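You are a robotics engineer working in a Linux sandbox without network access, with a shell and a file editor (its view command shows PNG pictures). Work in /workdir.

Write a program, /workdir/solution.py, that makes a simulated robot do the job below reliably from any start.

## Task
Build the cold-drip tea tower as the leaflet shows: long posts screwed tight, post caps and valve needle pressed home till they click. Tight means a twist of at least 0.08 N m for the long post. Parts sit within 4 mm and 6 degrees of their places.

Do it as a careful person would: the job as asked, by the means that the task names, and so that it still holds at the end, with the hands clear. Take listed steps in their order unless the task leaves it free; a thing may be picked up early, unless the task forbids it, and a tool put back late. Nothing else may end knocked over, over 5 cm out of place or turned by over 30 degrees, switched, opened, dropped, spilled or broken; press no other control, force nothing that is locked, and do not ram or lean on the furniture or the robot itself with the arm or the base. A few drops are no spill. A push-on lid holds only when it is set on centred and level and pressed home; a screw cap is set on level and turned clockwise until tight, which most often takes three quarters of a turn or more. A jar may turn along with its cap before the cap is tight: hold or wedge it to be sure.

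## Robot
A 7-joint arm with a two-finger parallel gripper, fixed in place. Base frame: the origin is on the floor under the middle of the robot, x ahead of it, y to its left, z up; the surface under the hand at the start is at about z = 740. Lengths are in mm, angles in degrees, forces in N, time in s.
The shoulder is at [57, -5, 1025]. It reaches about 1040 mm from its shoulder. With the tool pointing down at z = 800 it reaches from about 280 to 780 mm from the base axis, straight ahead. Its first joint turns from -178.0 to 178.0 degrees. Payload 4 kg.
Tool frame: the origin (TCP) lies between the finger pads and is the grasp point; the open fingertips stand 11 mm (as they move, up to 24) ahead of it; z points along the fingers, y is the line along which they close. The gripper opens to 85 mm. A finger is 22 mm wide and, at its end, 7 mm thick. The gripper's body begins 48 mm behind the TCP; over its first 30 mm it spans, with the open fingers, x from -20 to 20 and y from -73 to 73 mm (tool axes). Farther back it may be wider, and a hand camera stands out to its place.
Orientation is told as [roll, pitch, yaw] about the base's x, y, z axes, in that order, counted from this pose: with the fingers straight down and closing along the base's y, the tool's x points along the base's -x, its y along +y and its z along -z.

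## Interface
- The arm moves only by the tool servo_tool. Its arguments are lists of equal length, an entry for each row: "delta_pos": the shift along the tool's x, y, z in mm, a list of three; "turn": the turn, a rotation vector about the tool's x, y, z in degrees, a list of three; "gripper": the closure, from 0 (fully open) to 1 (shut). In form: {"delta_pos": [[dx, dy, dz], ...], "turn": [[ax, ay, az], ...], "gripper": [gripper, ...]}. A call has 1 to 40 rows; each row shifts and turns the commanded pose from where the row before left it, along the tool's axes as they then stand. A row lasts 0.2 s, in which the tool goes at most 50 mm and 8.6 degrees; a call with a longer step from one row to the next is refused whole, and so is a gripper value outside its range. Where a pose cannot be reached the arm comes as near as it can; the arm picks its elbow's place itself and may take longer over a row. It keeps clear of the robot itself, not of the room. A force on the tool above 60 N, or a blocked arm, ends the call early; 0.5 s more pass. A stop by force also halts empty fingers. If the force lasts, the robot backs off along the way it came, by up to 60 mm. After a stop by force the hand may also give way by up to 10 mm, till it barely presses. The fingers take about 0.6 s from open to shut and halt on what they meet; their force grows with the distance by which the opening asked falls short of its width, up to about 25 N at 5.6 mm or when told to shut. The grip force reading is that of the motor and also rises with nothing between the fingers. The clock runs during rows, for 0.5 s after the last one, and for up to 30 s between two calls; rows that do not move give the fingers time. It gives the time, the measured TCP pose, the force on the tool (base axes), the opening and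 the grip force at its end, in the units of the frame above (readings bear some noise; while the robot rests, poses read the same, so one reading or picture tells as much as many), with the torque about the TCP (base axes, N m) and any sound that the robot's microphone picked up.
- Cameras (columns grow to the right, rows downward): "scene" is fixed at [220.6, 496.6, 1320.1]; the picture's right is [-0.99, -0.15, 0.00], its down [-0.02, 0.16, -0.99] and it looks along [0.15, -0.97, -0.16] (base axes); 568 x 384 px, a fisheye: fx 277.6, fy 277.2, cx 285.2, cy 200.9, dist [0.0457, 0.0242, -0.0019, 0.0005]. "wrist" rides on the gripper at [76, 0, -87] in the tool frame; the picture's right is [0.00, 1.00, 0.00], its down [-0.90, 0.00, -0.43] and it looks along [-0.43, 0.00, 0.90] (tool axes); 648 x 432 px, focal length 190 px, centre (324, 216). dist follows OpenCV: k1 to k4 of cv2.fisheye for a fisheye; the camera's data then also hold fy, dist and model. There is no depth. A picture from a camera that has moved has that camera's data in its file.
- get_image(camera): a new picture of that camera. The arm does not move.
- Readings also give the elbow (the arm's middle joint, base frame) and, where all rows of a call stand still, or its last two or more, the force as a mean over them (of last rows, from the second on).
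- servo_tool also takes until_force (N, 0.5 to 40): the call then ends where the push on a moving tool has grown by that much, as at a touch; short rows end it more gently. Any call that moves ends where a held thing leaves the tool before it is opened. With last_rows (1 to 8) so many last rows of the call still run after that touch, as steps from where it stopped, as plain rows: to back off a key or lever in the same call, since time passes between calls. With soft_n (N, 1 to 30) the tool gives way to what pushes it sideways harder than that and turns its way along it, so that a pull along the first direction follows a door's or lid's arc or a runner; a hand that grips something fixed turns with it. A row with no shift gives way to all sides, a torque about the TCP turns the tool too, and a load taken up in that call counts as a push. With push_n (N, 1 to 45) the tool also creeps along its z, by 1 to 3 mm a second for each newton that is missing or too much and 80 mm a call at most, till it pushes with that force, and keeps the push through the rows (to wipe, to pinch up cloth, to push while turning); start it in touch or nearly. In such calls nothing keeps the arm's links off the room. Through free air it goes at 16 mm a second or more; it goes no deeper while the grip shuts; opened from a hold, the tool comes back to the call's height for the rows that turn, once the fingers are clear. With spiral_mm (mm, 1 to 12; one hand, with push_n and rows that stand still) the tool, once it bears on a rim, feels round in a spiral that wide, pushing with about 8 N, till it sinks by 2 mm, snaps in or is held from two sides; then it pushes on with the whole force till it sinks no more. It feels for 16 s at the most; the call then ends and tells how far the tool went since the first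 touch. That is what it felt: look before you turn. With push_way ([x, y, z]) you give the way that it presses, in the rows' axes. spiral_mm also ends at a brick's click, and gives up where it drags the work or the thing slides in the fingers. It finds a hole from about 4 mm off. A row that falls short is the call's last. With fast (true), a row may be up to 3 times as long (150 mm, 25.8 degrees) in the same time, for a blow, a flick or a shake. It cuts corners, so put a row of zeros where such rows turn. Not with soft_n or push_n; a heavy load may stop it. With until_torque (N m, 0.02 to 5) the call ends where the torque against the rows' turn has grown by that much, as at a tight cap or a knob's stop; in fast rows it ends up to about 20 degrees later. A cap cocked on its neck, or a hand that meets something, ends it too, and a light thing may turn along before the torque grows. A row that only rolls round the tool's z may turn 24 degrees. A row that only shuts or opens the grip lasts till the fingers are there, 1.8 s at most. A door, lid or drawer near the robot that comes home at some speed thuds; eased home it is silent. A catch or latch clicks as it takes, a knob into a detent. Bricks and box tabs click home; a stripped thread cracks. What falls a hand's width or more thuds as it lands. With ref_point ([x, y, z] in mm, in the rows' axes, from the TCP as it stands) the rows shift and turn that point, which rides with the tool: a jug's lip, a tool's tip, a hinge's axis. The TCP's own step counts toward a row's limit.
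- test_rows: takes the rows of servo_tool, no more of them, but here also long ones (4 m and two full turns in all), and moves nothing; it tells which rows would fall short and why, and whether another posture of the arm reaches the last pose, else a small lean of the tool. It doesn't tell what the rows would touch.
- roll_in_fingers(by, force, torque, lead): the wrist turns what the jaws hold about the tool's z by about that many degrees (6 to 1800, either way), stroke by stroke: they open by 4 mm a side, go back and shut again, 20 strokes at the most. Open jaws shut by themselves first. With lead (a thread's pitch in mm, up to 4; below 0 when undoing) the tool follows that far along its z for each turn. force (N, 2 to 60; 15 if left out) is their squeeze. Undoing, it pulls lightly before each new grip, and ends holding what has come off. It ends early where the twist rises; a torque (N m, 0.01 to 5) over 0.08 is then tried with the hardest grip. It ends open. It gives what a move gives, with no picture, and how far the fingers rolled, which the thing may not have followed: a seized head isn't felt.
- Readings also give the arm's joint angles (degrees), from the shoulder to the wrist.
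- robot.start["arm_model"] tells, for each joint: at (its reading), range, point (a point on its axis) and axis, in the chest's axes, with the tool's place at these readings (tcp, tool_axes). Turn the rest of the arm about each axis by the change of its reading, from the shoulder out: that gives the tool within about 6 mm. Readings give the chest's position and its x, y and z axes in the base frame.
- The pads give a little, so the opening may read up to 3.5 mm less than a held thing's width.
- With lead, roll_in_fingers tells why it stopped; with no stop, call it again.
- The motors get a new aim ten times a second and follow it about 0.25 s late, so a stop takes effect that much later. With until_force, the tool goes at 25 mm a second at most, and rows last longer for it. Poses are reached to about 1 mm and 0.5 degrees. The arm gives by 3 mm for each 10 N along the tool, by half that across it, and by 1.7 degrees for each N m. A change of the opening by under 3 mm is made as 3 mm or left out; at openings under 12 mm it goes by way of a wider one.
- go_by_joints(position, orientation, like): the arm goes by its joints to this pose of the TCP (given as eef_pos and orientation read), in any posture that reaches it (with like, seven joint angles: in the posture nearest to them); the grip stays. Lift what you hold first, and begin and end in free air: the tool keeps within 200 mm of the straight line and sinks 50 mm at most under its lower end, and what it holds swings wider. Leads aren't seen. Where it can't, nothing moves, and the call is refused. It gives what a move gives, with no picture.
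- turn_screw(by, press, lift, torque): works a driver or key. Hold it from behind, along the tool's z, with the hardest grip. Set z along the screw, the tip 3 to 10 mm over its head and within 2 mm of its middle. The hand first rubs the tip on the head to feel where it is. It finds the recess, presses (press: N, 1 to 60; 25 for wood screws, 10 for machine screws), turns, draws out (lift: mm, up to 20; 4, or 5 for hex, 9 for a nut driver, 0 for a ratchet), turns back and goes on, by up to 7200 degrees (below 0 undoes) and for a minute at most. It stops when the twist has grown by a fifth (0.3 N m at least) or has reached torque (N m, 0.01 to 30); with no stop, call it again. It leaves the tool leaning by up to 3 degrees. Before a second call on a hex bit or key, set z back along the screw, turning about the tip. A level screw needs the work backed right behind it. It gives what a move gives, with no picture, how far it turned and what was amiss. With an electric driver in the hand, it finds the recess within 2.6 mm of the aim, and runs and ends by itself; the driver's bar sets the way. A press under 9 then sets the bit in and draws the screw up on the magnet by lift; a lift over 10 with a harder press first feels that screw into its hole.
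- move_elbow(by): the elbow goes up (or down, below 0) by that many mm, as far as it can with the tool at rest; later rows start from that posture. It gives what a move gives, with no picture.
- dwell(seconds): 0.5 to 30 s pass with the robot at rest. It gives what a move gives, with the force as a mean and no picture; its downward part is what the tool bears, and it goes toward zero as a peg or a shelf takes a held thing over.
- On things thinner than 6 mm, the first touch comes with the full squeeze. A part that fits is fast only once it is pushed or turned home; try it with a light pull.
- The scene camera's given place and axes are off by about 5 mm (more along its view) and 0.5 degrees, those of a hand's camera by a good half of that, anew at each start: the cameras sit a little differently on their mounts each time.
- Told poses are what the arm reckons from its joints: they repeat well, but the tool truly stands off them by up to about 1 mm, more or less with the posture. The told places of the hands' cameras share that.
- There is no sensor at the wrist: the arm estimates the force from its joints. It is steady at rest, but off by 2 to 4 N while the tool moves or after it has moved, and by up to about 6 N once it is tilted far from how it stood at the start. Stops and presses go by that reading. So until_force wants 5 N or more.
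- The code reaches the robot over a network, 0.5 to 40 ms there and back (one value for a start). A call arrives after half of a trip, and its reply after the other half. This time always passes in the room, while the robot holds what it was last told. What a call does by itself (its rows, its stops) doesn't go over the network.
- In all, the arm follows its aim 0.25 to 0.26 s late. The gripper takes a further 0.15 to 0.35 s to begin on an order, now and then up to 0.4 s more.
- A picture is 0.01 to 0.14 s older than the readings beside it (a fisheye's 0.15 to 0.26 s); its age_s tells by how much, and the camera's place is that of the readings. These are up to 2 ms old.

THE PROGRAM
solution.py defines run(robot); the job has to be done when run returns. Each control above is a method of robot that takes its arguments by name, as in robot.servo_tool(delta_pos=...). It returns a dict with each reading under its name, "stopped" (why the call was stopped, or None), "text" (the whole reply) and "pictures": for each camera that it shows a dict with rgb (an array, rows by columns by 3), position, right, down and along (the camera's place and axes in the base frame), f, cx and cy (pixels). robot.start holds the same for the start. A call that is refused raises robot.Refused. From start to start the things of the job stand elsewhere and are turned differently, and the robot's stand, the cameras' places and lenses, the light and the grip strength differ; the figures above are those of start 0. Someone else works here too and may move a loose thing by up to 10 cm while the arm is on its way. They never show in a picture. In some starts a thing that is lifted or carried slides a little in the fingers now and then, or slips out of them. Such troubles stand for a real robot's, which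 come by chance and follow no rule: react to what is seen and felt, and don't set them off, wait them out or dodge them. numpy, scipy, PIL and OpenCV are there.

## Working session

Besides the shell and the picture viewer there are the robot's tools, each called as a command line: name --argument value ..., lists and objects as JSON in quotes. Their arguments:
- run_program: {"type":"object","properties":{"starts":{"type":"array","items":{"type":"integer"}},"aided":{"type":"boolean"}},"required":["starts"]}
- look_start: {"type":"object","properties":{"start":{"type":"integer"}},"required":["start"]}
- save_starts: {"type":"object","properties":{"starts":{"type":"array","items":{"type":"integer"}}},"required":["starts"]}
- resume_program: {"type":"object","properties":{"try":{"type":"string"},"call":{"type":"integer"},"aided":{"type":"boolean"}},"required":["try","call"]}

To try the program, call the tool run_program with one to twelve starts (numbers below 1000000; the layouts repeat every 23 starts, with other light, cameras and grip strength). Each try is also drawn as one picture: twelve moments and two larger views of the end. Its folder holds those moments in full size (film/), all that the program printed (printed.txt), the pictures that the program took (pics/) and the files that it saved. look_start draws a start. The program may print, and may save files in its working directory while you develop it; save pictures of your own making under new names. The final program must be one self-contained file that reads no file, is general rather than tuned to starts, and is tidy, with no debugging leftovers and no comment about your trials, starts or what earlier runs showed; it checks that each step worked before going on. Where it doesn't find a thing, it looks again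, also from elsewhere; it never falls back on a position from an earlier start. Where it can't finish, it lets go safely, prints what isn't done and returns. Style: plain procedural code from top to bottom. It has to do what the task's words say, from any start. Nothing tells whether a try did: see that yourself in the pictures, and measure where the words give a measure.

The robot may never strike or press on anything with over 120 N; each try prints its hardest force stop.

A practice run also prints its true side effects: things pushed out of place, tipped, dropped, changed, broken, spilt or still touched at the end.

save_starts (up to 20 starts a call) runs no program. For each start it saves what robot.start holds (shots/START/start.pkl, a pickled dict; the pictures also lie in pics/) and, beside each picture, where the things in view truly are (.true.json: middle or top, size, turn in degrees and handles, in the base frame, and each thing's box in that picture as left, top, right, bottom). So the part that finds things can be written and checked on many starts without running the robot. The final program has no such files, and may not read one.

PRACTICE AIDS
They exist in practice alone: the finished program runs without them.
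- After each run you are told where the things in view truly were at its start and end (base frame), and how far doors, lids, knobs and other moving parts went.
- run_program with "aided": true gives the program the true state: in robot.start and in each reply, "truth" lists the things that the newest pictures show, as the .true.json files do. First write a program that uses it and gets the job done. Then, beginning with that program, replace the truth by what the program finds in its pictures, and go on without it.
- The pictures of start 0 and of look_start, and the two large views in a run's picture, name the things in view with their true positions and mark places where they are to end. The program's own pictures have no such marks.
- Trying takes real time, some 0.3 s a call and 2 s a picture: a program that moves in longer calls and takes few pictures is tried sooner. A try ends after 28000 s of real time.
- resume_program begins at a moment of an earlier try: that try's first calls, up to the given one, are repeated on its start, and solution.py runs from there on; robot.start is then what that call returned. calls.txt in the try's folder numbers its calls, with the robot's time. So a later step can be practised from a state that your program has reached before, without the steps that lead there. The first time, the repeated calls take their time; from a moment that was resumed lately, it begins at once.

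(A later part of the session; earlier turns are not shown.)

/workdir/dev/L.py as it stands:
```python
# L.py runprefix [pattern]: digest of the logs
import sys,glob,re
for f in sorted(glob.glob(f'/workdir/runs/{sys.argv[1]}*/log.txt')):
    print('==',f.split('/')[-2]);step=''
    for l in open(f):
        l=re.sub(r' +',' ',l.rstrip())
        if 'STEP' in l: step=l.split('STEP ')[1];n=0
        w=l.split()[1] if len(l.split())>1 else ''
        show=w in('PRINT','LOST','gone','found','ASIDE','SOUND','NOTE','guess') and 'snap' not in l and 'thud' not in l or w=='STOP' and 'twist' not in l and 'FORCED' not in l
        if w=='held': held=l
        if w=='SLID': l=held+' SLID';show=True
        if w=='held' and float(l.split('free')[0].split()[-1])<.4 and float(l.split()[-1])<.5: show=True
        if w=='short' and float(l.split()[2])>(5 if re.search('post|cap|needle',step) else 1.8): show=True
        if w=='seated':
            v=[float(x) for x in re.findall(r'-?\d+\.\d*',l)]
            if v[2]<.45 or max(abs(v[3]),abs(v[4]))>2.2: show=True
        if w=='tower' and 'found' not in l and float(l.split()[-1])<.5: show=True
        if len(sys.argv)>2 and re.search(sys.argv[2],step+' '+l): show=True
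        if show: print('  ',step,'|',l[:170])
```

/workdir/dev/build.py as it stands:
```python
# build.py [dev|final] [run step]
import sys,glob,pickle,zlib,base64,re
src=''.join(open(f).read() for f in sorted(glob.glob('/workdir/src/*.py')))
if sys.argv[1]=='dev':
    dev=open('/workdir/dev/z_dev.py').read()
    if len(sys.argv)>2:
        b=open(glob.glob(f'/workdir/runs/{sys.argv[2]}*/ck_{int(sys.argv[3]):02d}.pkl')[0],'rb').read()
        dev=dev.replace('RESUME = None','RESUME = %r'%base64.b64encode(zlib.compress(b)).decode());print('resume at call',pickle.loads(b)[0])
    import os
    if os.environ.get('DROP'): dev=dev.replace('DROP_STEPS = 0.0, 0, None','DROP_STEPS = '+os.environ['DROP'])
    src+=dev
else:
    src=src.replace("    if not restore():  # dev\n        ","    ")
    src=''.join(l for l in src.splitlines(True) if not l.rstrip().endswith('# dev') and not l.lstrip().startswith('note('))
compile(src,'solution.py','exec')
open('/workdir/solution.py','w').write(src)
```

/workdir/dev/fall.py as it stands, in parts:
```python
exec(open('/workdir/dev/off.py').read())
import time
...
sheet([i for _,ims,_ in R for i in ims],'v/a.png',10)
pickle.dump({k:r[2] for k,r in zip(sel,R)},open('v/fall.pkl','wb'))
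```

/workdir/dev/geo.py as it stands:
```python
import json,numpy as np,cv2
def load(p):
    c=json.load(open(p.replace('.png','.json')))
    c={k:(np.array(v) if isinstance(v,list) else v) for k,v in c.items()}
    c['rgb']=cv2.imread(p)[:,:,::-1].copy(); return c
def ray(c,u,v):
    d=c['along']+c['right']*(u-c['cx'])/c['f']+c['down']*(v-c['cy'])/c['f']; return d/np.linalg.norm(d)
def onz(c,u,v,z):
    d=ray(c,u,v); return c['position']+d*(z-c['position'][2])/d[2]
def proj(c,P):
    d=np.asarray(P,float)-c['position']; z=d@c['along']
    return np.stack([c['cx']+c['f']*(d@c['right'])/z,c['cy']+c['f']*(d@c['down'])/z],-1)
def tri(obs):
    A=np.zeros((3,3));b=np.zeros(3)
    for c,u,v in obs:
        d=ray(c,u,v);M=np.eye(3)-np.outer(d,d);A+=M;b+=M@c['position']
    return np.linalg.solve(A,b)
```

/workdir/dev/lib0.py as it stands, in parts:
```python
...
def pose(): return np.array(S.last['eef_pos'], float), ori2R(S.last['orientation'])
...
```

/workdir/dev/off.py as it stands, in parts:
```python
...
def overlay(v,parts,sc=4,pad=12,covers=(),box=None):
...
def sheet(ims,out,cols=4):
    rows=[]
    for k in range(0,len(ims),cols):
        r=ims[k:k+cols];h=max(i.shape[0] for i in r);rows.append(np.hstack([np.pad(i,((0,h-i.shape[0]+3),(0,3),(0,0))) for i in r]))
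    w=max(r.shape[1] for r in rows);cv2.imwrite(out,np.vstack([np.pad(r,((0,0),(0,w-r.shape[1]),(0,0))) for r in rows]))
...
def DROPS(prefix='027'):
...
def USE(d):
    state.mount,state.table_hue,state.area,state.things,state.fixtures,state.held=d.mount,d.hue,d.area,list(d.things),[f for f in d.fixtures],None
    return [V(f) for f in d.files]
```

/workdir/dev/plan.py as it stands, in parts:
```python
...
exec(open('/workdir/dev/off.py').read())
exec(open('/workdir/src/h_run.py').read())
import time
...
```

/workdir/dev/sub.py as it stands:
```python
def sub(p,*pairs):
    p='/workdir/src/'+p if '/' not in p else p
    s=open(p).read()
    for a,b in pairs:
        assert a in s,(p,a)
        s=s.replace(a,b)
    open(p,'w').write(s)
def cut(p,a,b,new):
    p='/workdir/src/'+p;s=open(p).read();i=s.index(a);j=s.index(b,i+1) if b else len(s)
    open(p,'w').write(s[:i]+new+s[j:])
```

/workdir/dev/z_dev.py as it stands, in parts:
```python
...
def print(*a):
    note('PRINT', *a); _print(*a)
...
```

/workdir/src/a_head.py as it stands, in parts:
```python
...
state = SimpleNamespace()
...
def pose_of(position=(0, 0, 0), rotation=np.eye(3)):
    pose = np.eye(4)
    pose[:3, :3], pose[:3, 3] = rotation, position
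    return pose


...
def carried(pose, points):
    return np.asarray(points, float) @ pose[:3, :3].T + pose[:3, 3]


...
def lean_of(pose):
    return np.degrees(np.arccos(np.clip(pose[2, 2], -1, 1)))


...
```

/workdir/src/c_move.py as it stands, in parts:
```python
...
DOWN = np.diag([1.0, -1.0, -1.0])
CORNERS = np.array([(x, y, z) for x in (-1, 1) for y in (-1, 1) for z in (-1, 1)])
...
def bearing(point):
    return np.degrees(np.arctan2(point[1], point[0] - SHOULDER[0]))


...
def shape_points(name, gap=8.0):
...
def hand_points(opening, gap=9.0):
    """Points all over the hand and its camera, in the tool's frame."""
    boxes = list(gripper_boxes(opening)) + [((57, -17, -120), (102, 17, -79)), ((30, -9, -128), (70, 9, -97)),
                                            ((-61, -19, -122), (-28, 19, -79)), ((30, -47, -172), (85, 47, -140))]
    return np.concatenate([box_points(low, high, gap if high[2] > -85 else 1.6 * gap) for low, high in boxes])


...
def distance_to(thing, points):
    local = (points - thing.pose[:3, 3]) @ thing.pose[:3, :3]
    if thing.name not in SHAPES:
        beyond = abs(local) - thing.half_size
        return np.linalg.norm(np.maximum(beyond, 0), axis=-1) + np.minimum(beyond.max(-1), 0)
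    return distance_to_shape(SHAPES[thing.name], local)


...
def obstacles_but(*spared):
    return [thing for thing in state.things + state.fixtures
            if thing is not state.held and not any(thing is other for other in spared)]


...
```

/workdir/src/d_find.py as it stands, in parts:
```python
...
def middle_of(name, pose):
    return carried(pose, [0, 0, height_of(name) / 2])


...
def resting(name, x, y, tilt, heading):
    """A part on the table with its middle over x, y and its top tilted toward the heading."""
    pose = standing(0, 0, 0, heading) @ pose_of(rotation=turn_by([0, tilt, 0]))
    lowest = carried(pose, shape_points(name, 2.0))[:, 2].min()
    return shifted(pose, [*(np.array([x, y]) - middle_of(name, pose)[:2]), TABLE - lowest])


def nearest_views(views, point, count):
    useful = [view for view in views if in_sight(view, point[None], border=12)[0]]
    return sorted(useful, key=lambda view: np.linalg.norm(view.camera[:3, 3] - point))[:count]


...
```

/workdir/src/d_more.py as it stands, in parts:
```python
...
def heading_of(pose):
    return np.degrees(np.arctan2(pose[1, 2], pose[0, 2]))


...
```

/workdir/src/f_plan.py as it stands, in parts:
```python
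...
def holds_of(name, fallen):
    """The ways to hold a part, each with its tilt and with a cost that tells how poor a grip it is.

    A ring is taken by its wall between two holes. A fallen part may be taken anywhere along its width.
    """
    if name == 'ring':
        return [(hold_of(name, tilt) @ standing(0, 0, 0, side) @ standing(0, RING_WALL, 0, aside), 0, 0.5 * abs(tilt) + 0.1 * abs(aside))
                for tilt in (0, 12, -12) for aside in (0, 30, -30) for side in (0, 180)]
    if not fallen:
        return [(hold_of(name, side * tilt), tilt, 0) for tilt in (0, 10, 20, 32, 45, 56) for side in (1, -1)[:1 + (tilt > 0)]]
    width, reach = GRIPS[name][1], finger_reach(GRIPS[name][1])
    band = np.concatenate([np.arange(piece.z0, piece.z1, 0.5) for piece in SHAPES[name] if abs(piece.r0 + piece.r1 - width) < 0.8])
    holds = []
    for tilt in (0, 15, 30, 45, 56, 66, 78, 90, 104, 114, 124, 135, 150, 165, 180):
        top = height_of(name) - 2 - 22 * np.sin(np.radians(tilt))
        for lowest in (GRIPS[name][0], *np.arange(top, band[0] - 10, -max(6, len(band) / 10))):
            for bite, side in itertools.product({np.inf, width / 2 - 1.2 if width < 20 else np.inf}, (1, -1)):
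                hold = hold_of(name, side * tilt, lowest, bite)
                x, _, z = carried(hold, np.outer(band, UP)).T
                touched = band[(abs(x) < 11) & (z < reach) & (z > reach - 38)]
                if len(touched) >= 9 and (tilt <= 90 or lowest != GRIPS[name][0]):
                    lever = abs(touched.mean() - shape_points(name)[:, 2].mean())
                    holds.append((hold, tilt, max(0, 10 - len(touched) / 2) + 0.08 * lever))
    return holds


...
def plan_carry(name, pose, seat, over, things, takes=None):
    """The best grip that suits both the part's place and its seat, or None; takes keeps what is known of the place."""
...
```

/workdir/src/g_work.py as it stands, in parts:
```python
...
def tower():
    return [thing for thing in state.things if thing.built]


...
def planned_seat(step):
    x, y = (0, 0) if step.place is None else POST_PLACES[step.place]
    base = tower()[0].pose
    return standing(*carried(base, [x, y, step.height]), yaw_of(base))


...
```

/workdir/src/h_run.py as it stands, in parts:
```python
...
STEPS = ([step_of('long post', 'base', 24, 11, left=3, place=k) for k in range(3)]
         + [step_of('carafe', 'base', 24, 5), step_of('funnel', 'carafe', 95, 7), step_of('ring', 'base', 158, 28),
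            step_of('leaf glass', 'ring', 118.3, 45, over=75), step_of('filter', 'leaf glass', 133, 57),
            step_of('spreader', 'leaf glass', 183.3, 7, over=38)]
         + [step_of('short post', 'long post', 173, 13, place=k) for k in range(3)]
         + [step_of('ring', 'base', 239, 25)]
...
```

```bash
cd /workdir && cat > dev/top.py <<'EOF'
# top view of what is known
def topview(part=None,tool=None,opening=40,R=170,sc=1.0,c=None):
    c=middle_of(part.name,part.pose) if c is None else c
    im=np.full((int(2*R*sc),int(2*R*sc),3),255,np.uint8)
    def px(p): return np.round(np.c_[(R-(p[:,1]-c[1]))*sc,(R-(p[:,0]-c[0]))*sc]).astype(np.int32)
    for t in state.fixtures[1:]:
        cv2.polylines(im,[cv2.convexHull(px(carried(t.pose,CORNERS*t.half_size)))],True,(200,120,0),1)
    for t in state.things:
        col=(0,0,255) if t is part else (0,0,0)
        for q in px(carried(t.pose,shape_points(t.name,4.0))): cv2.circle(im,tuple(int(a) for a in q),0,col,-1)
    if tool is not None:
        for q in px(carried(tool,hand_points(opening))): cv2.circle(im,tuple(int(a) for a in q),0,(0,160,0),-1)
    return im
EOF
cat > dev/q.py <<'EOF'
exec(open('/workdir/dev/off.py').read());exec(open('/workdir/dev/top.py').read())
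D=DROPS('027');F=pickle.load(open('v/fall.pkl','rb'));ims=[]
for k in (5,9,11,16,17,26,29,33,36,38,46,47):
    d=D[k];views=USE(d);part=F[k][0];state.things.append(part)
    print(k,d.name,d.run,middle_of(d.name,part.pose),lean_of(part.pose),heading_of(part.pose),[(f.name,f.half_size.round()) for f in state.fixtures if f.name not in ('leaflet','wall','table') and distance_to(f,part.pose[None,:3,3])<100])
    im=topview(part,R=130,sc=1.0);cv2.putText(im,str(k),(3,14),0,.5,(255,0,0),2);ims.append(im)
    v=nearest_views(views,middle_of(d.name,part.pose),1)[0];ims.append(overlay(v,[(d.name,part.pose)],sc=260,pad=45))
sheet(ims,'v/a.png',6)
EOF
python dev/q.py
```

```text
5 spreader 027_start23 [ 514.61 -214.95  758.21] 172.10234491751407 48.839276758779896 [('other', array([88., 38., 15.]))]
9 filter 027_start23 [ 437.58 -598.25  751.92] 108.67387345318093 -101.1920211982635 []
11 cap 027_start23 [646.   -50.58 749.5 ] 89.99999998176321 -90.83602748517426 []
16 ice grid 027_start26 [ 864.37 -180.8   756.13] 106.00000691968152 38.328846915463046 []
17 cap 027_start26 [ 470.64 -211.1   750.06] 125.00000063608718 -110.45532773719457 []
26 spreader 027_start49 [ 485.88 -174.55  748.5 ] 180.0 -26.136436526892297 []
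29 cap 027_start49 [ 454.82 -102.21  750.06] 125.00000026330989 86.82460579637781 [('other', array([14., 14.,  8.])), ('other', array([44., 44., 39.]))]
33 water glass 027_start49 [ 747.98 -142.35  769.7 ] 90.00000494719531 -17.917685255323402 [('other', array([38., 38., 33.])), ('other', array([41., 41., 36.]))]
36 long post 027_start57 [462.41 617.94 747.94] 89.99999989218557 145.82464887941498 [('other', array([ 27., 164.,  40.])), ('other', array([ 50., 109.,  15.]))]
38 short post 027_start57 [464.59 340.66 747.94] 90.00000072602612 -165.61065926159228 [('other', array([ 50., 109.,  15.]))]
46 filter 027_start57 [606.58 154.42 777.31] 120.18678535968363 -49.538762142675125 [('other', array([50., 50., 46.])), ('other', array([41., 41., 38.]))]
47 long post 027_start57 [421.92 342.37 747.94] 89.99999941914452 151.9865590492059 [('other', array([50., 50., 11.])), ('other', array([50., 50., 46.]))]
```

View /workdir/v/a.png

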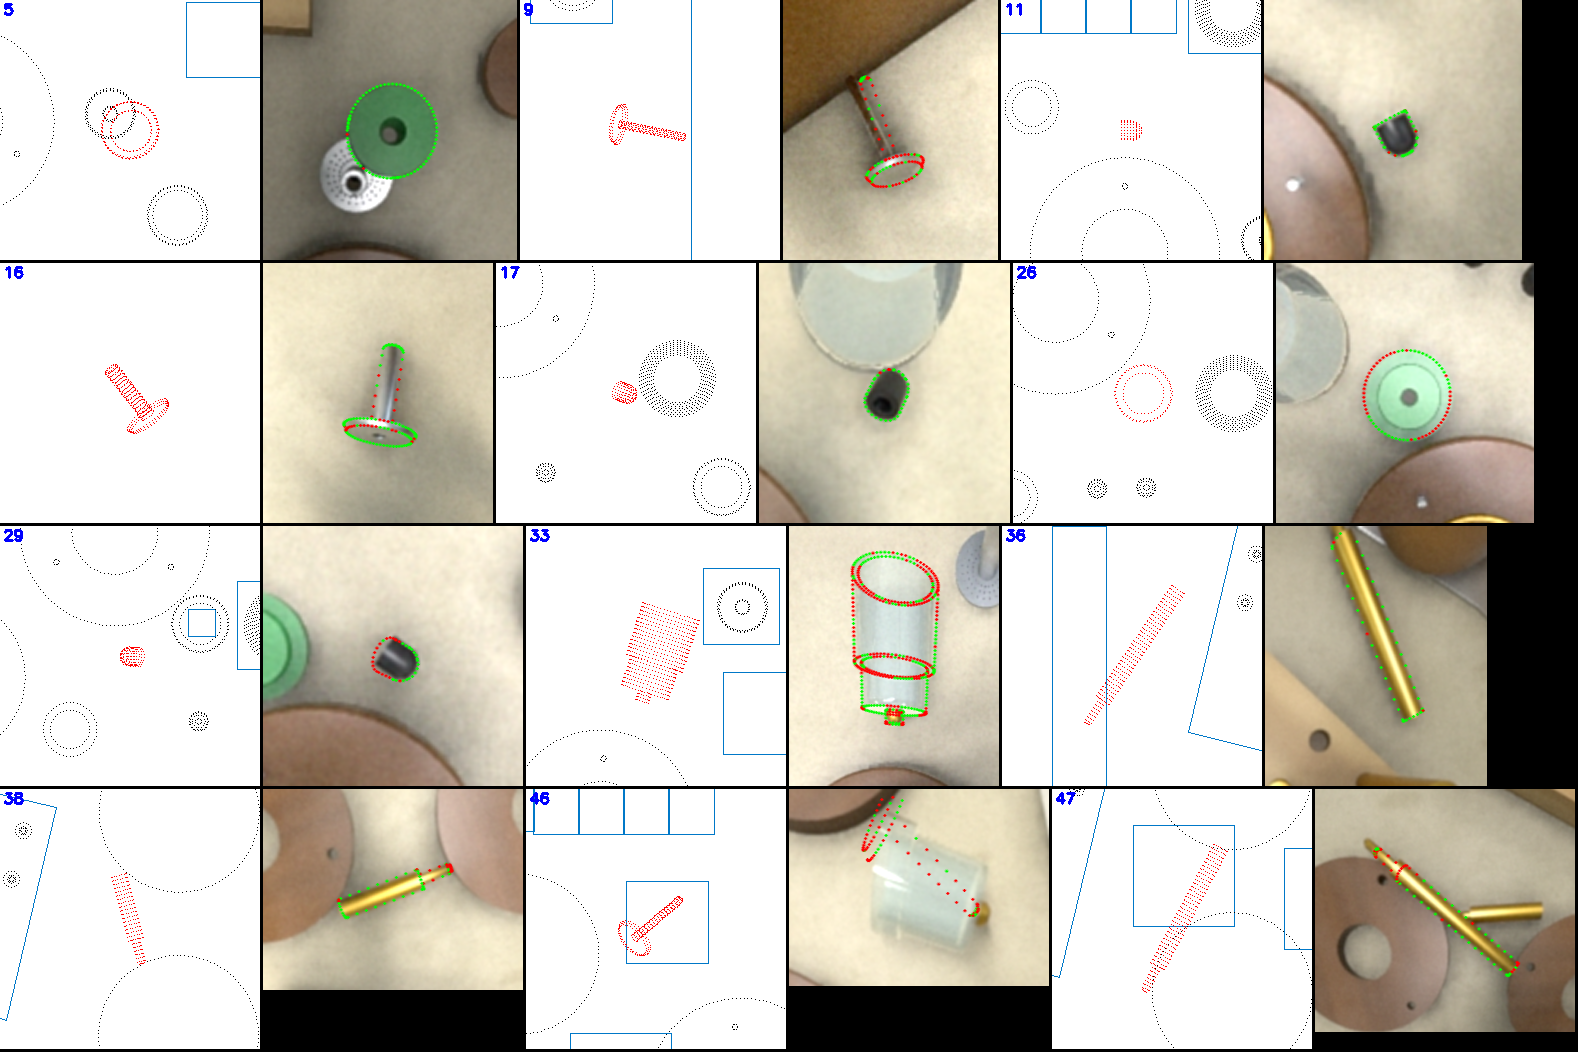

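```bash
cd /workdir && cat > dev/q.py <<'EOF'
exec(open('/workdir/dev/off.py').read());exec(open('/workdir/src/h_run.py').read())
import time
D=DROPS('027');F=pickle.load(open('v/fall.pkl','rb'));note=lambda *a:0
d=D[38];USE(d);base=tower()[0];print(base.pose[:3,3])
state.fixtures=state.fixtures[:3]
for name,tilt in (('short post',90),('long post',90),('needle',90),('filter',104),('ice grid',106),('cap',90),('cap',125),('cap',180),('carafe',90),('carafe',106.6),('carafe',180),('water glass',90),('water glass',180),('leaf glass',83.7),('leaf glass',180),('lid',180),('spreader',180),('funnel',180)):
    step=next(s for s in STEPS if s.name==name);n=STEPS.index(step)
    state.things=[base]+[SimpleNamespace(name=s.name,pose=planned_seat(s),built=True) for s in STEPS[:n]]
    H=holds_of(name,True);out=[]
    for h in (0,60,120,180):
        pose=resting(name,480,250,tilt,bearing([480,250])+h);t=time.time()
        for seat,over in ((planned_seat(step),step.over),(resting(name,480,250,0,0),20)):
            w=plan_carry(name,pose,seat,over,obstacles_but())
            out.append('%s'%('t%.0f m%.0f r%.0f'%(lean_of(pose_of(rotation=DOWN)@w.hold),w.merit,w.room) if w else '-'))
        out[-1]+=' (%.0fs) |'%(time.time()-t)
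    print(name,tilt,len(H),sorted({t for _,t,_ in H}),'\n    ',*out)
EOF
OMP_NUM_THREADS=1 python dev/q.py
```

```text
[433.29  69.64 740.  ]
short post 90 364 [0, 15, 30, 45, 56, 66, 78, 90, 104, 114, 124, 135, 150, 165, 180] 
     - - (4s) | - - (4s) | - - (4s) | - - (4s) |
long post 90 344 [0, 15, 30, 45, 56, 66, 78, 90, 104, 114, 124, 135, 150, 165, 180] 
     - - (3s) | - - (4s) | - - (4s) | - - (3s) |
needle 90 326 [0, 15, 30, 45, 56, 66, 78, 90, 104, 114, 124, 135, 150, 165, 180] 
     - - (4s) | - - (4s) | - - (4s) | - - (4s) |
filter 104 308 [0, 15, 30, 45, 56, 66, 78, 90, 104, 114, 124, 135, 150, 165, 180] 
     - - (2s) | - t56 m-7 r19 (1s) | - t56 m-9 r17 (1s) | - - (3s) |
ice grid 106 312 [0, 15, 30, 45, 56, 66, 78, 90, 104, 114, 124, 135, 150, 165, 180] 
     - - (3s) | - t56 m-7 r19 (2s) | t45 m-16 r17 t56 m-9 r17 (2s) | - - (4s) |
cap 90 158 [0, 15, 30, 45, 56, 66, 78, 90, 104, 114, 124, 135, 150, 165, 180] 
     t66 m-16 r19 - (2s) | t66 m-16 r19 - (2s) | t66 m-18 r17 - (2s) | t66 m-29 r6 - (2s) |
cap 125 158 [0, 15, 30, 45, 56, 66, 78, 90, 104, 114, 124, 135, 150, 165, 180] 
     - - (1s) | - - (1s) | - - (1s) | - - (1s) |
cap 180 158 [0, 15, 30, 45, 56, 66, 78, 90, 104, 114, 124, 135, 150, 165, 180] 
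     - - (0s) | - - (0s) | - - (0s) | - - (0s) |
carafe 90 98 [0, 15, 30, 45, 56, 66, 78, 90, 104, 114, 124, 135, 150, 165, 180] 
     - t66 m-13 r19 (1s) | - t45 m-6 r17 (1s) | - t45 m-6 r17 (1s) | - t56 m-12 r16 (1s) |
carafe 106.6 98 [0, 15, 30, 45, 56, 66, 78, 90, 104, 114, 124, 135, 150, 165, 180] 
     - - (1s) | - t66 m-13 r19 (1s) | - t56 m-10 r17 (0s) | - t66 m-26 r6 (1s) |
carafe 180 98 [0, 15, 30, 45, 56, 66, 78, 90, 104, 114, 124, 135, 150, 165, 180] 
     - - (0s) | - - (0s) | - - (0s) | - - (0s) |
water glass 90 158 [0, 15, 30, 45, 56, 66, 78, 90, 104, 114, 124, 135, 150, 165, 180] 
     t66 m-12 r19 t56 m-13 r12 (2s) | t45 m-3 r19 t45 m-3 r19 (0s) | t45 m-5 r17 t45 m-5 r17 (0s) | t56 m-22 r4 t56 m-21 r4 (2s) |
water glass 180 158 [0, 15, 30, 45, 56, 66, 78, 90, 104, 114, 124, 135, 150, 165, 180] 
     - - (0s) | - - (0s) | - - (0s) | - - (0s) |
leaf glass 83.7 76 [0, 15, 30, 45, 56, 66, 78, 90, 104, 114, 124, 135, 150, 165, 180] 
     t56 m-13 r15 t56 m-9 r18 (1s) | t45 m-4 r19 t45 m-3 r19 (0s) | t45 m-5 r17 t45 m-5 r17 (0s) | t66 m-30 r2 t66 m-27 r4 (1s) |
leaf glass 180 76 [0, 15, 30, 45, 56, 66, 78, 90, 104, 114, 124, 135, 150, 165, 180] 
     - - (0s) | - - (0s) | - - (0s) | - - (0s) |
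lid 180 40 [0, 15, 30, 45, 56, 66, 78, 90, 135, 150, 165, 180] 
     - - (0s) | - - (0s) | - - (0s) | - - (0s) |
spreader 180 40 [0, 15, 30, 45, 56, 66, 78, 90, 135, 150, 165, 180] 
     - - (0s) | - - (0s) | - - (0s) | - - (0s) |
funnel 180 38 [0, 15, 30, 45, 56, 66, 78, 90, 135, 150, 165, 180] 
     - - (0s) | - - (0s) | - - (0s) | - - (0s) |
```

```bash
cd /workdir && python - <<'EOF'
exec(open('dev/sub.py').read())
sub('f_plan.py',("width / 2 - 1.2 if width < 20","width / 2 - 1.5 if width < 20"))
EOF
OMP_NUM_THREADS=1 python dev/q.py | grep -v '^[a-z].*\[0, 15' 
```

```text
[433.29  69.64 740.  ]
     t56 m-10 r17 t56 m-10 r17 (2s) | t45 m-2 r19 t45 m-2 r19 (0s) | t45 m-3 r17 t45 m-3 r17 (0s) | t56 m-15 r13 t45 m-18 r4 (4s) |
     t56 m-14 r16 t56 m-14 r16 (2s) | t45 m-4 r16 t45 m-4 r16 (0s) | t45 m-4 r17 t45 m-4 r17 (0s) | t45 m-7 r14 t45 m-7 r14 (0s) |
     t66 m-20 r18 t56 m-13 r19 (3s) | t45 m-17 r12 t45 m-8 r19 (2s) | t45 m-12 r17 t45 m-9 r17 (1s) | - t45 m-22 r4 (4s) |
     - - (2s) | - t56 m-7 r19 (1s) | - t56 m-9 r17 (1s) | - - (3s) |
     - - (3s) | - t56 m-7 r19 (2s) | t45 m-16 r17 t56 m-9 r17 (2s) | - - (4s) |
     t66 m-16 r19 - (2s) | t66 m-16 r19 - (2s) | t66 m-18 r17 - (2s) | t66 m-29 r6 - (2s) |
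     - - (1s) | - - (1s) | - - (1s) | - - (1s) |
     - - (0s) | - - (0s) | - - (0s) | - - (0s) |
     - t66 m-13 r19 (1s) | - t45 m-6 r17 (1s) | - t45 m-6 r17 (1s) | - t56 m-12 r16 (1s) |
     - - (1s) | - t66 m-13 r19 (1s) | - t56 m-10 r17 (0s) | - t66 m-26 r6 (1s) |
     - - (0s) | - - (0s) | - - (0s) | - - (0s) |
     t66 m-12 r19 t56 m-13 r12 (2s) | t45 m-3 r19 t45 m-3 r19 (0s) | t45 m-5 r17 t45 m-5 r17 (0s) | t56 m-22 r4 t56 m-21 r4 (3s) |
     - - (0s) | - - (0s) | - - (0s) | - - (0s) |
     t56 m-13 r15 t56 m-9 r18 (1s) | t45 m-4 r19 t45 m-3 r19 (0s) | t45 m-5 r17 t45 m-5 r17 (0s) | t66 m-30 r2 t66 m-27 r4 (2s) |
     - - (0s) | - - (0s) | - - (0s) | - - (0s) |
     - - (0s) | - - (0s) | - - (0s) | - - (0s) |
     - - (0s) | - - (0s) | - - (0s) | - - (0s) |
     - - (0s) | - - (0s) | - - (0s) | - - (0s) |
```

```bash
cd /workdir && python dev/build.py dev && grep -n "DROP_RATE, DROP" solution.py | head -2
```

```text
1896:DROP_RATE, DROP_SALT, DROP_STEPS = 0.0, 0, None
```

run_program --starts '[47,53,61,62]' --aided true

```text
start 47: the program ran to its end; ended at 1114 s after 535 calls; force stops 0; side effects: none; picture: runs/028_start47/film.png
truly, at the start (base frame, mm): tower base middle [564.0, 30.0, 757.0], turned -90.0 degrees; short post middle [464.0, 425.0, 791.0], turned 80.0 degrees; short post middle [514.0, 416.0, 791.0], turned 80.0 degrees; short post middle [563.0, 408.0, 791.0], turned 80.0 degrees; shelf ring middle [457.0, 251.0, 747.0], turned 107.0 degrees; shelf ring middle [683.0, 272.0, 747.0], turned -96.0 degrees; glass carafe middle [754.0, -55.0, 779.0], turned 149.0 degrees; carafe funnel middle [394.0, 88.0, 748.0], turned -172.0 degrees; short leaf glass middle [777.0, -176.0, 776.0], turned -109.0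 degrees; tall water glass middle [654.0, -478.0, 770.0], turned 1.0 degrees; stemmed leaf filter middle [492.0, -170.0, 777.0], turned -22.0 degrees; drip spreader middle [453.0, -285.0, 748.0], turned -107.0 degrees; ice grid middle [743.0, -377.0, 773.0], turned -102.0 degrees; wooden lid middle [393.0, -158.0, 748.0], turned 91.0 degrees; long post middle [472.0, 472.0, 827.0], turned 80.0 degrees; post cap middle [605.0, -176.0, 750.0], turned -90.0 degrees
truly, at the end (base frame, mm): tower base middle [565.0, 31.0, 757.0], turned -89.0 degrees; short post middle [532.0, 88.0, 959.0], turned 77.0 degrees; short post middle [631.0, 31.0, 959.0], turned 41.0 degrees; shelf ring middle [565.0, 30.0, 987.0], turned 150.0 degrees; shelf ring middle [565.0, 30.0, 906.0], turned -89.0 degrees; glass carafe middle [565.0, 30.0, 803.0], turned 95.0 degrees; carafe funnel middle [565.0, 31.0, 843.0], turned -130.0 degrees; short leaf glass middle [566.0, 31.0, 894.0], turned -93.0 degrees; tall water glass middle [566.0, 29.0, 1003.0], turned 172.0 degrees; drip spreader middle [566.0, 31.0, 932.0], turned -67.0 degrees; ice grid middle [566.0, 30.0, 1031.0], turned -60.0 degrees; wooden lid middle [565.0, 30.0, 1052.0], turned 117.0 degrees; long post middle [533.0, -27.0, 845.0], turned 83.0 degrees; post cap middle [533.0, -27.0, 1005.0], turned -51.0 degrees; long post middle [631.0, 32.0, 845.0], turned 50.0 degrees; post cap middle [631.0, 31.0, 1005.0], turned 147.0 degrees
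END done 20 cpu 56 time 1113.9

start 53: the program ran to its end; ended at 18 s after 13 calls; force stops 0; side effects: none; picture: runs/028_start53/film.png
truly, at the start (base frame, mm): tower base middle [451.0, -78.0, 757.0], turned -91.0 degrees; short post middle [525.0, 294.0, 791.0], turned 97.0 degrees; short post middle [574.0, 300.0, 791.0], turned 97.0 degrees; short post middle [624.0, 305.0, 791.0], turned 97.0 degrees; shelf ring middle [349.0, 142.0, 747.0], turned 110.0 degrees; shelf ring middle [541.0, 142.0, 747.0], turned 160.0 degrees; glass carafe middle [659.0, -156.0, 779.0], turned 95.0 degrees; carafe funnel middle [441.0, -521.0, 748.0], turned 5.0 degrees; short leaf glass middle [676.0, -270.0, 776.0], turned -131.0 degrees; tall water glass middle [287.0, -198.0, 787.0], turned 67.0 degrees; stemmed leaf filter middle [385.0, -226.0, 777.0], turned -125.0 degrees; drip spreader middle [511.0, -248.0, 748.0], turned -57.0 degrees; ice grid middle [452.0, -438.0, 773.0], turned 167.0 degrees; wooden lid middle [303.0, -441.0, 748.0], turned 4.0 degrees; long post middle [519.0, 342.0, 827.0], turned 97.0 degrees; post cap middle [383.0, -297.0, 750.0], turned -41.0 degrees
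truly, at the end (base frame, mm): tower base middle [451.0, -78.0, 757.0], turned -91.0 degrees; short post middle [525.0, 294.0, 791.0], turned 97.0 degrees; short post middle [574.0, 300.0, 791.0], turned 97.0 degrees; short post middle [624.0, 305.0, 791.0], turned 97.0 degrees; shelf ring middle [349.0, 142.0, 747.0], turned 110.0 degrees; shelf ring middle [541.0, 142.0, 747.0], turned 160.0 degrees; glass carafe middle [659.0, -156.0, 779.0], turned 95.0 degrees; carafe funnel middle [441.0, -521.0, 748.0], turned 5.0 degrees; short leaf glass middle [676.0, -270.0, 776.0], turned -131.0 degrees; tall water glass middle [287.0, -198.0, 787.0], turned 67.0 degrees; stemmed leaf filter middle [385.0, -226.0, 777.0], turned -125.0 degrees; drip spreader middle [511.0, -248.0, 748.0], turned -57.0 degrees; ice grid middle [452.0, -438.0, 773.0], turned 167.0 degrees; wooden lid middle [303.0, -441.0, 748.0], turned 4.0 degrees; long post middle [519.0, 342.0, 827.0], turned 97.0 degrees; post cap middle [383.0, -297.0, 750.0], turned -41.0 degrees
Stopped: the arm fell short of its goal
Not done: long post, long post, long post, carafe, funnel, ring, leaf glass, filter, spreader, short post, short post, short post, ring, cap, cap, cap, water glass, needle, ice grid, lid
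END done 0 cpu 1 time 18.4

start 61: the program ran to its end; ended at 573 s after 268 calls; force stops 0; side effects: none; picture: runs/028_start61/film.png
truly, at the start (base frame, mm): tower base middle [514.0, -20.0, 757.0], turned -90.0 degrees; short post middle [548.0, 355.0, 791.0], turned 91.0 degrees; short post middle [598.0, 356.0, 791.0], turned 91.0 degrees; short post middle [648.0, 357.0, 791.0], turned 91.0 degrees; shelf ring middle [394.0, 196.0, 747.0], turned 110.0 degrees; shelf ring middle [604.0, 202.0, 747.0], turned 150.0 degrees; glass carafe middle [630.0, -193.0, 779.0], turned 30.0 degrees; carafe funnel middle [660.0, -47.0, 748.0], turned 1.0 degrees; short leaf glass middle [657.0, -305.0, 784.0], turned 86.0 degrees; tall water glass middle [376.0, -191.0, 787.0], turned 27.0 degrees; stemmed leaf filter middle [439.0, -508.0, 777.0], turned 130.0 degrees; drip spreader middle [556.0, -404.0, 748.0], turned -59.0 degrees; ice grid middle [318.0, -444.0, 773.0], turned -148.0 degrees; wooden lid middle [334.0, -69.0, 748.0], turned 122.0 degrees; long post middle [547.0, 403.0, 827.0], turned 91.0 degrees; post cap middle [354.0, -323.0, 750.0], turned 160.0 degrees
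truly, at the end (base frame, mm): tower base middle [514.0, -20.0, 757.0], turned -90.0 degrees; short post middle [548.0, 355.0, 791.0], turned 91.0 degrees; short post middle [598.0, 356.0, 791.0], turned 91.0 degrees; short post middle [648.0, 357.0, 791.0], turned 91.0 degrees; shelf ring middle [394.0, 196.0, 747.0], turned 110.0 degrees; shelf ring middle [604.0, 202.0, 747.0], turned 150.0 degrees; glass carafe middle [630.0, -193.0, 779.0], turned 30.0 degrees; carafe funnel middle [660.0, -47.0, 748.0], turned 1.0 degrees; short leaf glass middle [657.0, -305.0, 784.0], turned 86.0 degrees; tall water glass middle [376.0, -191.0, 787.0], turned 27.0 degrees; stemmed leaf filter middle [439.0, -508.0, 777.0], turned 130.0 degrees; drip spreader middle [556.0, -404.0, 748.0], turned -59.0 degrees; ice grid middle [318.0, -444.0, 773.0], turned -148.0 degrees; wooden lid middle [334.0, -69.0, 748.0], turned 122.0 degrees; long post middle [547.0, 403.0, 827.0], turned 91.0 degrees; post cap middle [354.0, -323.0, 750.0], turned 160.0 degrees
Stopped: not found: leaf glass
Not done: long post, long post, long post, carafe, funnel, ring, leaf glass, filter, spreader, short post, short post, short post, ring, cap, cap, cap, water glass, needle, ice grid, lid
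END done 0 cpu 201 time 572.7

start 62: the program ran to its end; ended at 1202 s after 608 calls; force stops 0; side effects: none; picture: runs/028_start62/film.png
truly, at the start (base frame, mm): tower base middle [540.0, -22.0, 757.0], turned -88.0 degrees; short post middle [596.0, 377.0, 791.0], turned 74.0 degrees; short post middle [645.0, 364.0, 791.0], turned 74.0 degrees; short post middle [693.0, 351.0, 791.0], turned 74.0 degrees; shelf ring middle [443.0, 196.0, 747.0], turned 109.0 degrees; shelf ring middle [645.0, 200.0, 747.0], turned 160.0 degrees; glass carafe middle [750.0, -151.0, 779.0], turned 167.0 degrees; carafe funnel middle [635.0, -221.0, 748.0], turned 41.0 degrees; short leaf glass middle [724.0, -231.0, 767.0], turned 2.0 degrees; tall water glass middle [536.0, -540.0, 787.0], turned 80.0 degrees; stemmed leaf filter middle [433.0, -207.0, 777.0], turned 116.0 degrees; drip spreader middle [376.0, 26.0, 748.0], turned -119.0 degrees; ice grid middle [435.0, -407.0, 773.0], turned -89.0 degrees; wooden lid middle [526.0, -298.0, 748.0], turned 27.0 degrees; long post middle [609.0, 424.0, 827.0], turned 74.0 degrees; post cap middle [359.0, -458.0, 750.0], turned 145.0 degrees
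truly, at the end (base frame, mm): tower base middle [540.0, -23.0, 757.0], turned -88.0 degrees; short post middle [506.0, 34.0, 959.0], turned 66.0 degrees; short post middle [509.0, -81.0, 959.0], turned 37.0 degrees; shelf ring middle [540.0, -22.0, 987.0], turned 151.0 degrees; shelf ring middle [540.0, -23.0, 906.0], turned 151.0 degrees; glass carafe middle [541.0, -23.0, 803.0], turned 78.0 degrees; carafe funnel middle [541.0, -23.0, 843.0], turned 62.0 degrees; short leaf glass middle [540.0, -24.0, 894.0], turned -138.0 degrees; tall water glass middle [541.0, -22.0, 1003.0], turned 127.0 degrees; drip spreader middle [540.0, -23.0, 932.0], turned -168.0 degrees; ice grid middle [541.0, -22.0, 1031.0], turned -48.0 degrees; wooden lid middle [542.0, -22.0, 1052.0], turned 58.0 degrees; long post middle [506.0, 34.0, 845.0], turned 66.0 degrees; post cap middle [607.0, -21.0, 1005.0], turned 163.0 degrees; long post middle [509.0, -81.0, 845.0], turned 40.0 degrees; post cap middle [509.0, -81.0, 1005.0], turned 5.0 degrees
Trouble: the arm fell short of its goal
END done 20 cpu 57 time 1202.2
```

```bash
cd /workdir && python dev/L.py 028 elbow | cut -c1-210 | head -70; cat runs/028_start53/calls.txt | cut -c1-150; grep -h '"short leaf glass"' -A12 shots/15/pics/000_*.true.json | head -30 | tr -d ' \n'
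```

```text
== 028_start47
   0 long post | [38] ASIDE water glass [ 651.64 -430.33 769.7 1.48 -57.28] [ 414.29 -524.96 769.7 -32.05 47.49] 90
   0 long post | [51] held [ 0.08 0.15 -0.8 0.01 -0.55 0. ] 0.46 free [-1.98 0.16 0.18 0.12 1.27 0. ] 0.56 SLID
   15 cap | [411] held [ 0.38 0.11 0.29 -0. -0.02 -0. ] 0.75 free [ 0.02 0.2 1. -0.01 -0.07 -0. ] 0.9 SLID
   16 water glass | [445] held [-0.3 0.05 0.1 -0.01 -0.22 0. ] 0.33 free [ 3.96 0.08 6.06 0.01 -1.93 -0. ] 0.66 SLID
   19 lid | [535] PRINT END done 20 cpu 56 time 1113.9
== 028_start53
    | [13] PRINT Stopped: the arm fell short of its goal
    | [13] PRINT Not done: long post, long post, long post, carafe, funnel, ring, leaf glass, filter, spreader, short post, short post, short post, ring, cap, cap, cap, water g
    | [13] PRINT END done 0 cpu 1 time 18.4
== 028_start61
    | [38] guess leaf glass [765. 183. 768.] 84 0.25
    | [46] guess leaf glass [756. 105. 768.] 84 0.18
    | [54] guess leaf glass [741. -45. 776.] 0 0.17
    | [88] guess leaf glass [759. 103. 768.] 84 0.28
    | [96] guess leaf glass [764. 183. 768.] 84 0.25
    | [104] guess leaf glass [756. 51. 768.] 84 0.24
    | [112] elbow 61.9 [-142.64 -59.92 60.82] [-27.9, 49.1, 64.0, 73.5, -43.1, 82.6, -104.4]
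    | [121] guess leaf glass [ 644. -307. 776.] 0 0.15
    | [137] guess leaf glass [632. -41. 798.] 15 0.17
    | [153] guess leaf glass [611. -39. 786.] 133 0.33
    | [178] guess leaf glass [ 607. -252. 776.] 0 0.24
    | [186] guess leaf glass [ 657. -308. 784.] 1 0.22
    | [202] guess leaf glass [757. -37. 768.] 84 0.19
    | [218] guess leaf glass [768. 187. 768.] 84 0.24
    | [226] guess leaf glass [760. 105. 768.] 84 0.19
    | [234] guess leaf glass [757. 51. 776.] 180 0.17
    | [250] guess leaf glass [773. 314. 798.] 102 0.23
    | [259] guess leaf glass [791. 545. 768.] 84 0.23
    | [268] guess leaf glass [768. 252. 776.] 180 0.17
    | [268] PRINT Stopped: not found: leaf glass
    | [268] PRINT Not done: long post, long post, long post, carafe, funnel, ring, leaf glass, filter, spreader, short post, short post, short post, ring, cap, cap, cap, water 
    | [268] PRINT END done 0 cpu 201 time 572.7
== 028_start62
   3 carafe | [150] held [ 0.32 0.09 0.18 0.01 -0.23 -0. ] 0.3 free [ 0.44 0.11 0.09 0.06 -0.35 -0. ] 0.31
   5 ring | [196] short 27.95 [ 0.54 -0.16] [0.8, 0.2, -1.7] [-0.12, 0.03, -0.02]
   6 leaf glass | [231] short 44.4 [ 1.5 -5.2] [1.4, 2.9, -0.6] [-0.23, 0.06, -0.2]
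   6 leaf glass | [238] short 44.5 [0.47 3.95] [1.8, 2.0, 0.9] [-0.29, 0.29, -0.16]
   6 leaf glass | [245] short 44.79 [ 0.65 -4.04] [0.3, 2.9, -0.3] [-0.33, -0.09, -0.13]
   6 leaf glass | [252] short 44.84 [ 0.95 -3.24] [2.3, 2.9, 0.8] [-0.34, 0.15, -0.24]
   6 leaf glass | [259] short 45.12 [ 0.71 -3.37] [2.0, 0.4, -0.7] [-0.1, 0.07, 0.09]
   6 leaf glass | [265] PRINT Trouble: the arm fell short of its goal
   15 cap | [502] held [-0.27 0.11 -0.13 0. -0.09 0. ] 0.63 free [-0.29 0.36 -0.38 -0.01 -3.47 0. ] 0.86 SLID
   19 lid | [608] PRINT END done 20 cpu 57 time 1202.2
1 5.7 s servo_tool
2 5.7 s get_image
3 7.7 s servo_tool
4 7.7 s get_image
5 10.6 s servo_tool
6 10.7 s get_image
7 12.8 s servo_tool
8 12.8 s get_image
9 15.0 s servo_tool
10 15.0 s get_image
11 17.3 s servo_tool
12 17.3 s get_image
13 18.4 s servo_tool
{"time_s":0.0,"things":[{"name":"towerbase","centre":[514.0,-20.0,757.0],"size":[190.0,190.0,35.0],"yaw":-90.0,"tilt":0,"foot_top_z":[740.0,775.0],"box":[165,131,227,180]},{"name":"shortpost","centre":[548.0,355.0,791.0],"size":[16.0,16.0,91.0],"yaw":91.0,"tilt":0,"foot_top_z":[746.0,837.0],"box":[112,108,125,126]},{"name":"shortpost","centre":[598.0,356.0,791.0],"size":[16.0,16.0,91.0],"yaw":91.0,"tilt":0,"foot_top_z":[746.0,837.0],"box":[121,100,133,117]},{"name":"shortpost","centre":[648.0,357.0,791.0],"size":[16.0,16.0,91.0],"yaw":91.0,"tilt":0,"foot_top_z":[746.0,837.0],"box":[130,93,142,110]},{"name":"shelfring","centre":[394.0,196.0,747.0],"size":[155.0,155.0,15.0],"yaw":110.0,"tilt":0,"foot_top_z":[740.0,755.0],"box":[101,146,148,187]},{"name":"shelfring","centre":[604.0,202.0,747.0],"size":[155.0,155.0,15.0],"yaw":150.0,"tilt":0,"foot_top_z":[740.0,755.0],"box":[139,110,184,143]},{"name":"glasscarafe","centre":[630.0,-193.0,779.0],"size":[76.0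,76.0,78.0],"yaw":30.0,"tilt":0,"foot_top_z":[740.0,818.0],"box":[250,122,276,153]},{"name":"carafefunnel","centre":[660.0,-47.0,748.0],"size":[54.0,54.0,17.0],"yaw":1.0,"tilt":0,"foot_top_z":[740.0,757.0],"box":[218,122,235,135]},{"name":"shortleafglass","centre":[657.0,-305.0,784.0],"size":[59.0,59.0,72.0],"yaw":86.0,"tilt":0,"foot_top_z":[748.0,820.0],"box":[290,123,311,151]},{"name":"tallwaterglass","centre":[376.0,-191.0,787.0],"size":[59.0,59.0,94.0],"yaw":27.0,"tilt":0,"foot_top_z":[740.0,834.0],"box":[202,175,230,213]},{"name":"stemmedleaffilter","centre":[439.0,-508.0,777.0],"size":[41.0,41.0,74.0],"yaw":130.0,"tilt":0,"foot_top_z":[740.0,814.0],"box":[339,209,356,234]},{"name":"dripspreader","centre":[556.0,-404.0,748.0],"size":[57.0,57.0,17.0],"yaw":-59.0,"tilt":0,"foot_top_z":[740.0,757.0],"box":[311,170,332,189]},{"name":"icegrid","centre":[318.0,-444.0,773.0],"size":[50.0,50.0,66.0],"yaw":-148.0,"tilt":0,"foot_top_z":[740.0,806.0],"box":[296,245,318,270]},{"name":"woodenlid","centre":[334.0,-69.0,748.0],"size":[60.0,60.0,17.0],"yaw":122.0,"tilt":0,"foot_top_z":[740.0,757.0],"box":[163,194,186,214]},{"name":"longpost","centre":[547.0,403.0,827.0],"size":[16.0,16.0,162.0],"yaw":91.0,"tilt":0,"foot_top_z":[746.0,908.0],"box":[94,88,118,125]},{"name":"postcap","centre":[354.0,-323.0,750.0],"size":[19.0,19.0,21.0],"yaw":160.0,"tilt":0,"foot_top_z":[740.0,761.0],"box":[260,224,268,234]}]}--{"time_s":0.0,"things":[{"name":"towerbase","centre":[514.0,-20.0,757.0],"size":[190.0,190.0,35.0],"yaw":-90.0,"tilt":0,"foot_top_z":[740.0,775.0],"box":[224,89,337,207]},{"name":"shortpost","centre":[548.0,355.0,791.0],"size":[16.0,16.0,91.0],"yaw":91.0,"tilt":0,"foot_top_z":[746.0,837.0],"box":[492,171,538,190]},{"name":"shortpost","centre":[598.0,356.0,791.0],"size":[16.0,16.0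,91.0],"yaw":91.0,"tilt":0,"foot_top_z":[746.0,837.0],"box":[482,199,523,221]},{"name":"shortpost","centre":[648.0,357.0,791.0],"size":[16.0,16.0,91.0],"yaw":91.0,"tilt":0,"foot_top_z":[746.0,837.0],"box":[474,223,510,248]},{"name":"shelfring","centre":[394.0,196.0,747.0],"size":[155.0,155.0,15.0],"yaw":110.0,"tilt":0,"foot_top_z":[740.0,755.0],"box":[365,0,480,130]},{"name":"shelfring","centre":[604.0,202.0,747.0],"size":[155.0,155.0,15.0],"yaw":150.0,"tilt":0,"foot_top_z":[740.0,755.0],"box":[358,159,444,238]},{"name":"glasscarafe","centre":[630.0,-193.0,779.0],"size":[76.0,76.0,78.0],"yaw":30.0,"tilt":0,"foot_top_z":[740.0,818.0],"box":[164,195,223,243]},{"name":"carafefunnel","centre":[660.0,-47.0,748.0],"size":[54.0,54.0,17.0],"yaw":1.0,"tilt":0,"foot_top_z":[740.0,757.0],"box":[262,215,289,240]},{"name":"shortleafglass","centre":[657.0,-305.0,784.0],"size":[59.0,59.0,72.0],"yaw":86.0,"tilt":0,"foot_top_z":[748.0,820.0],"box":[100,218,161,259]},{"name":"tallwaterglass","centre":[376.0,-191.0,787.0],"size":[59.0,59.0,94.0],"yaw":27.0,"tilt":0,"foot_top_z":[740.0,834.0],"box":[57,0,172,75]},{"name":"stemmedleaffilter","centre":[439.0,-508.0,777.0],"size":[41.0,41.0,74.0],"yaw":130.0,"tilt":0,"foot_top_z":[740.0,814.0]},{"name":"dripspreader","centre":[556.0,-404.0,748.0],"size":[57.0,57.0,17.0],"yaw":-59.0,"tilt":0,"foot_top_z":[740.0,757.0],"box":[54,162,96,194]},{"name":"icegrid","centre":[318.0,-444.0,773.0],"size":[50.0,50.0,66.0],"yaw":-148.0,"tilt":0,"foot_top_z":[740.0,806.0]},{"name":"woodenlid","centre":[334.0,-69.0,748.0],"size":[60.0,60.0,17.0],"yaw":122.0,"tilt":0,"foot_top_z":[740.0,757.0],"box":[208,0,257,45]},{"name":"longpost","centre":[547.0,403.0,827.0],"size":[16.0,16.0,162.0],"yaw":91.0,"tilt":0,"foot_top_z":[746.0,908.0],"box":[520,171,648,209]},{"name":"postcap","centre":[354.0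,-323.0,750.0],"size":[19.0,19.0,21.0],"yaw":160.0,"tilt":0,"foot_top_z":[740.0,761.0],"box":[39,24,70,46]}]}
```

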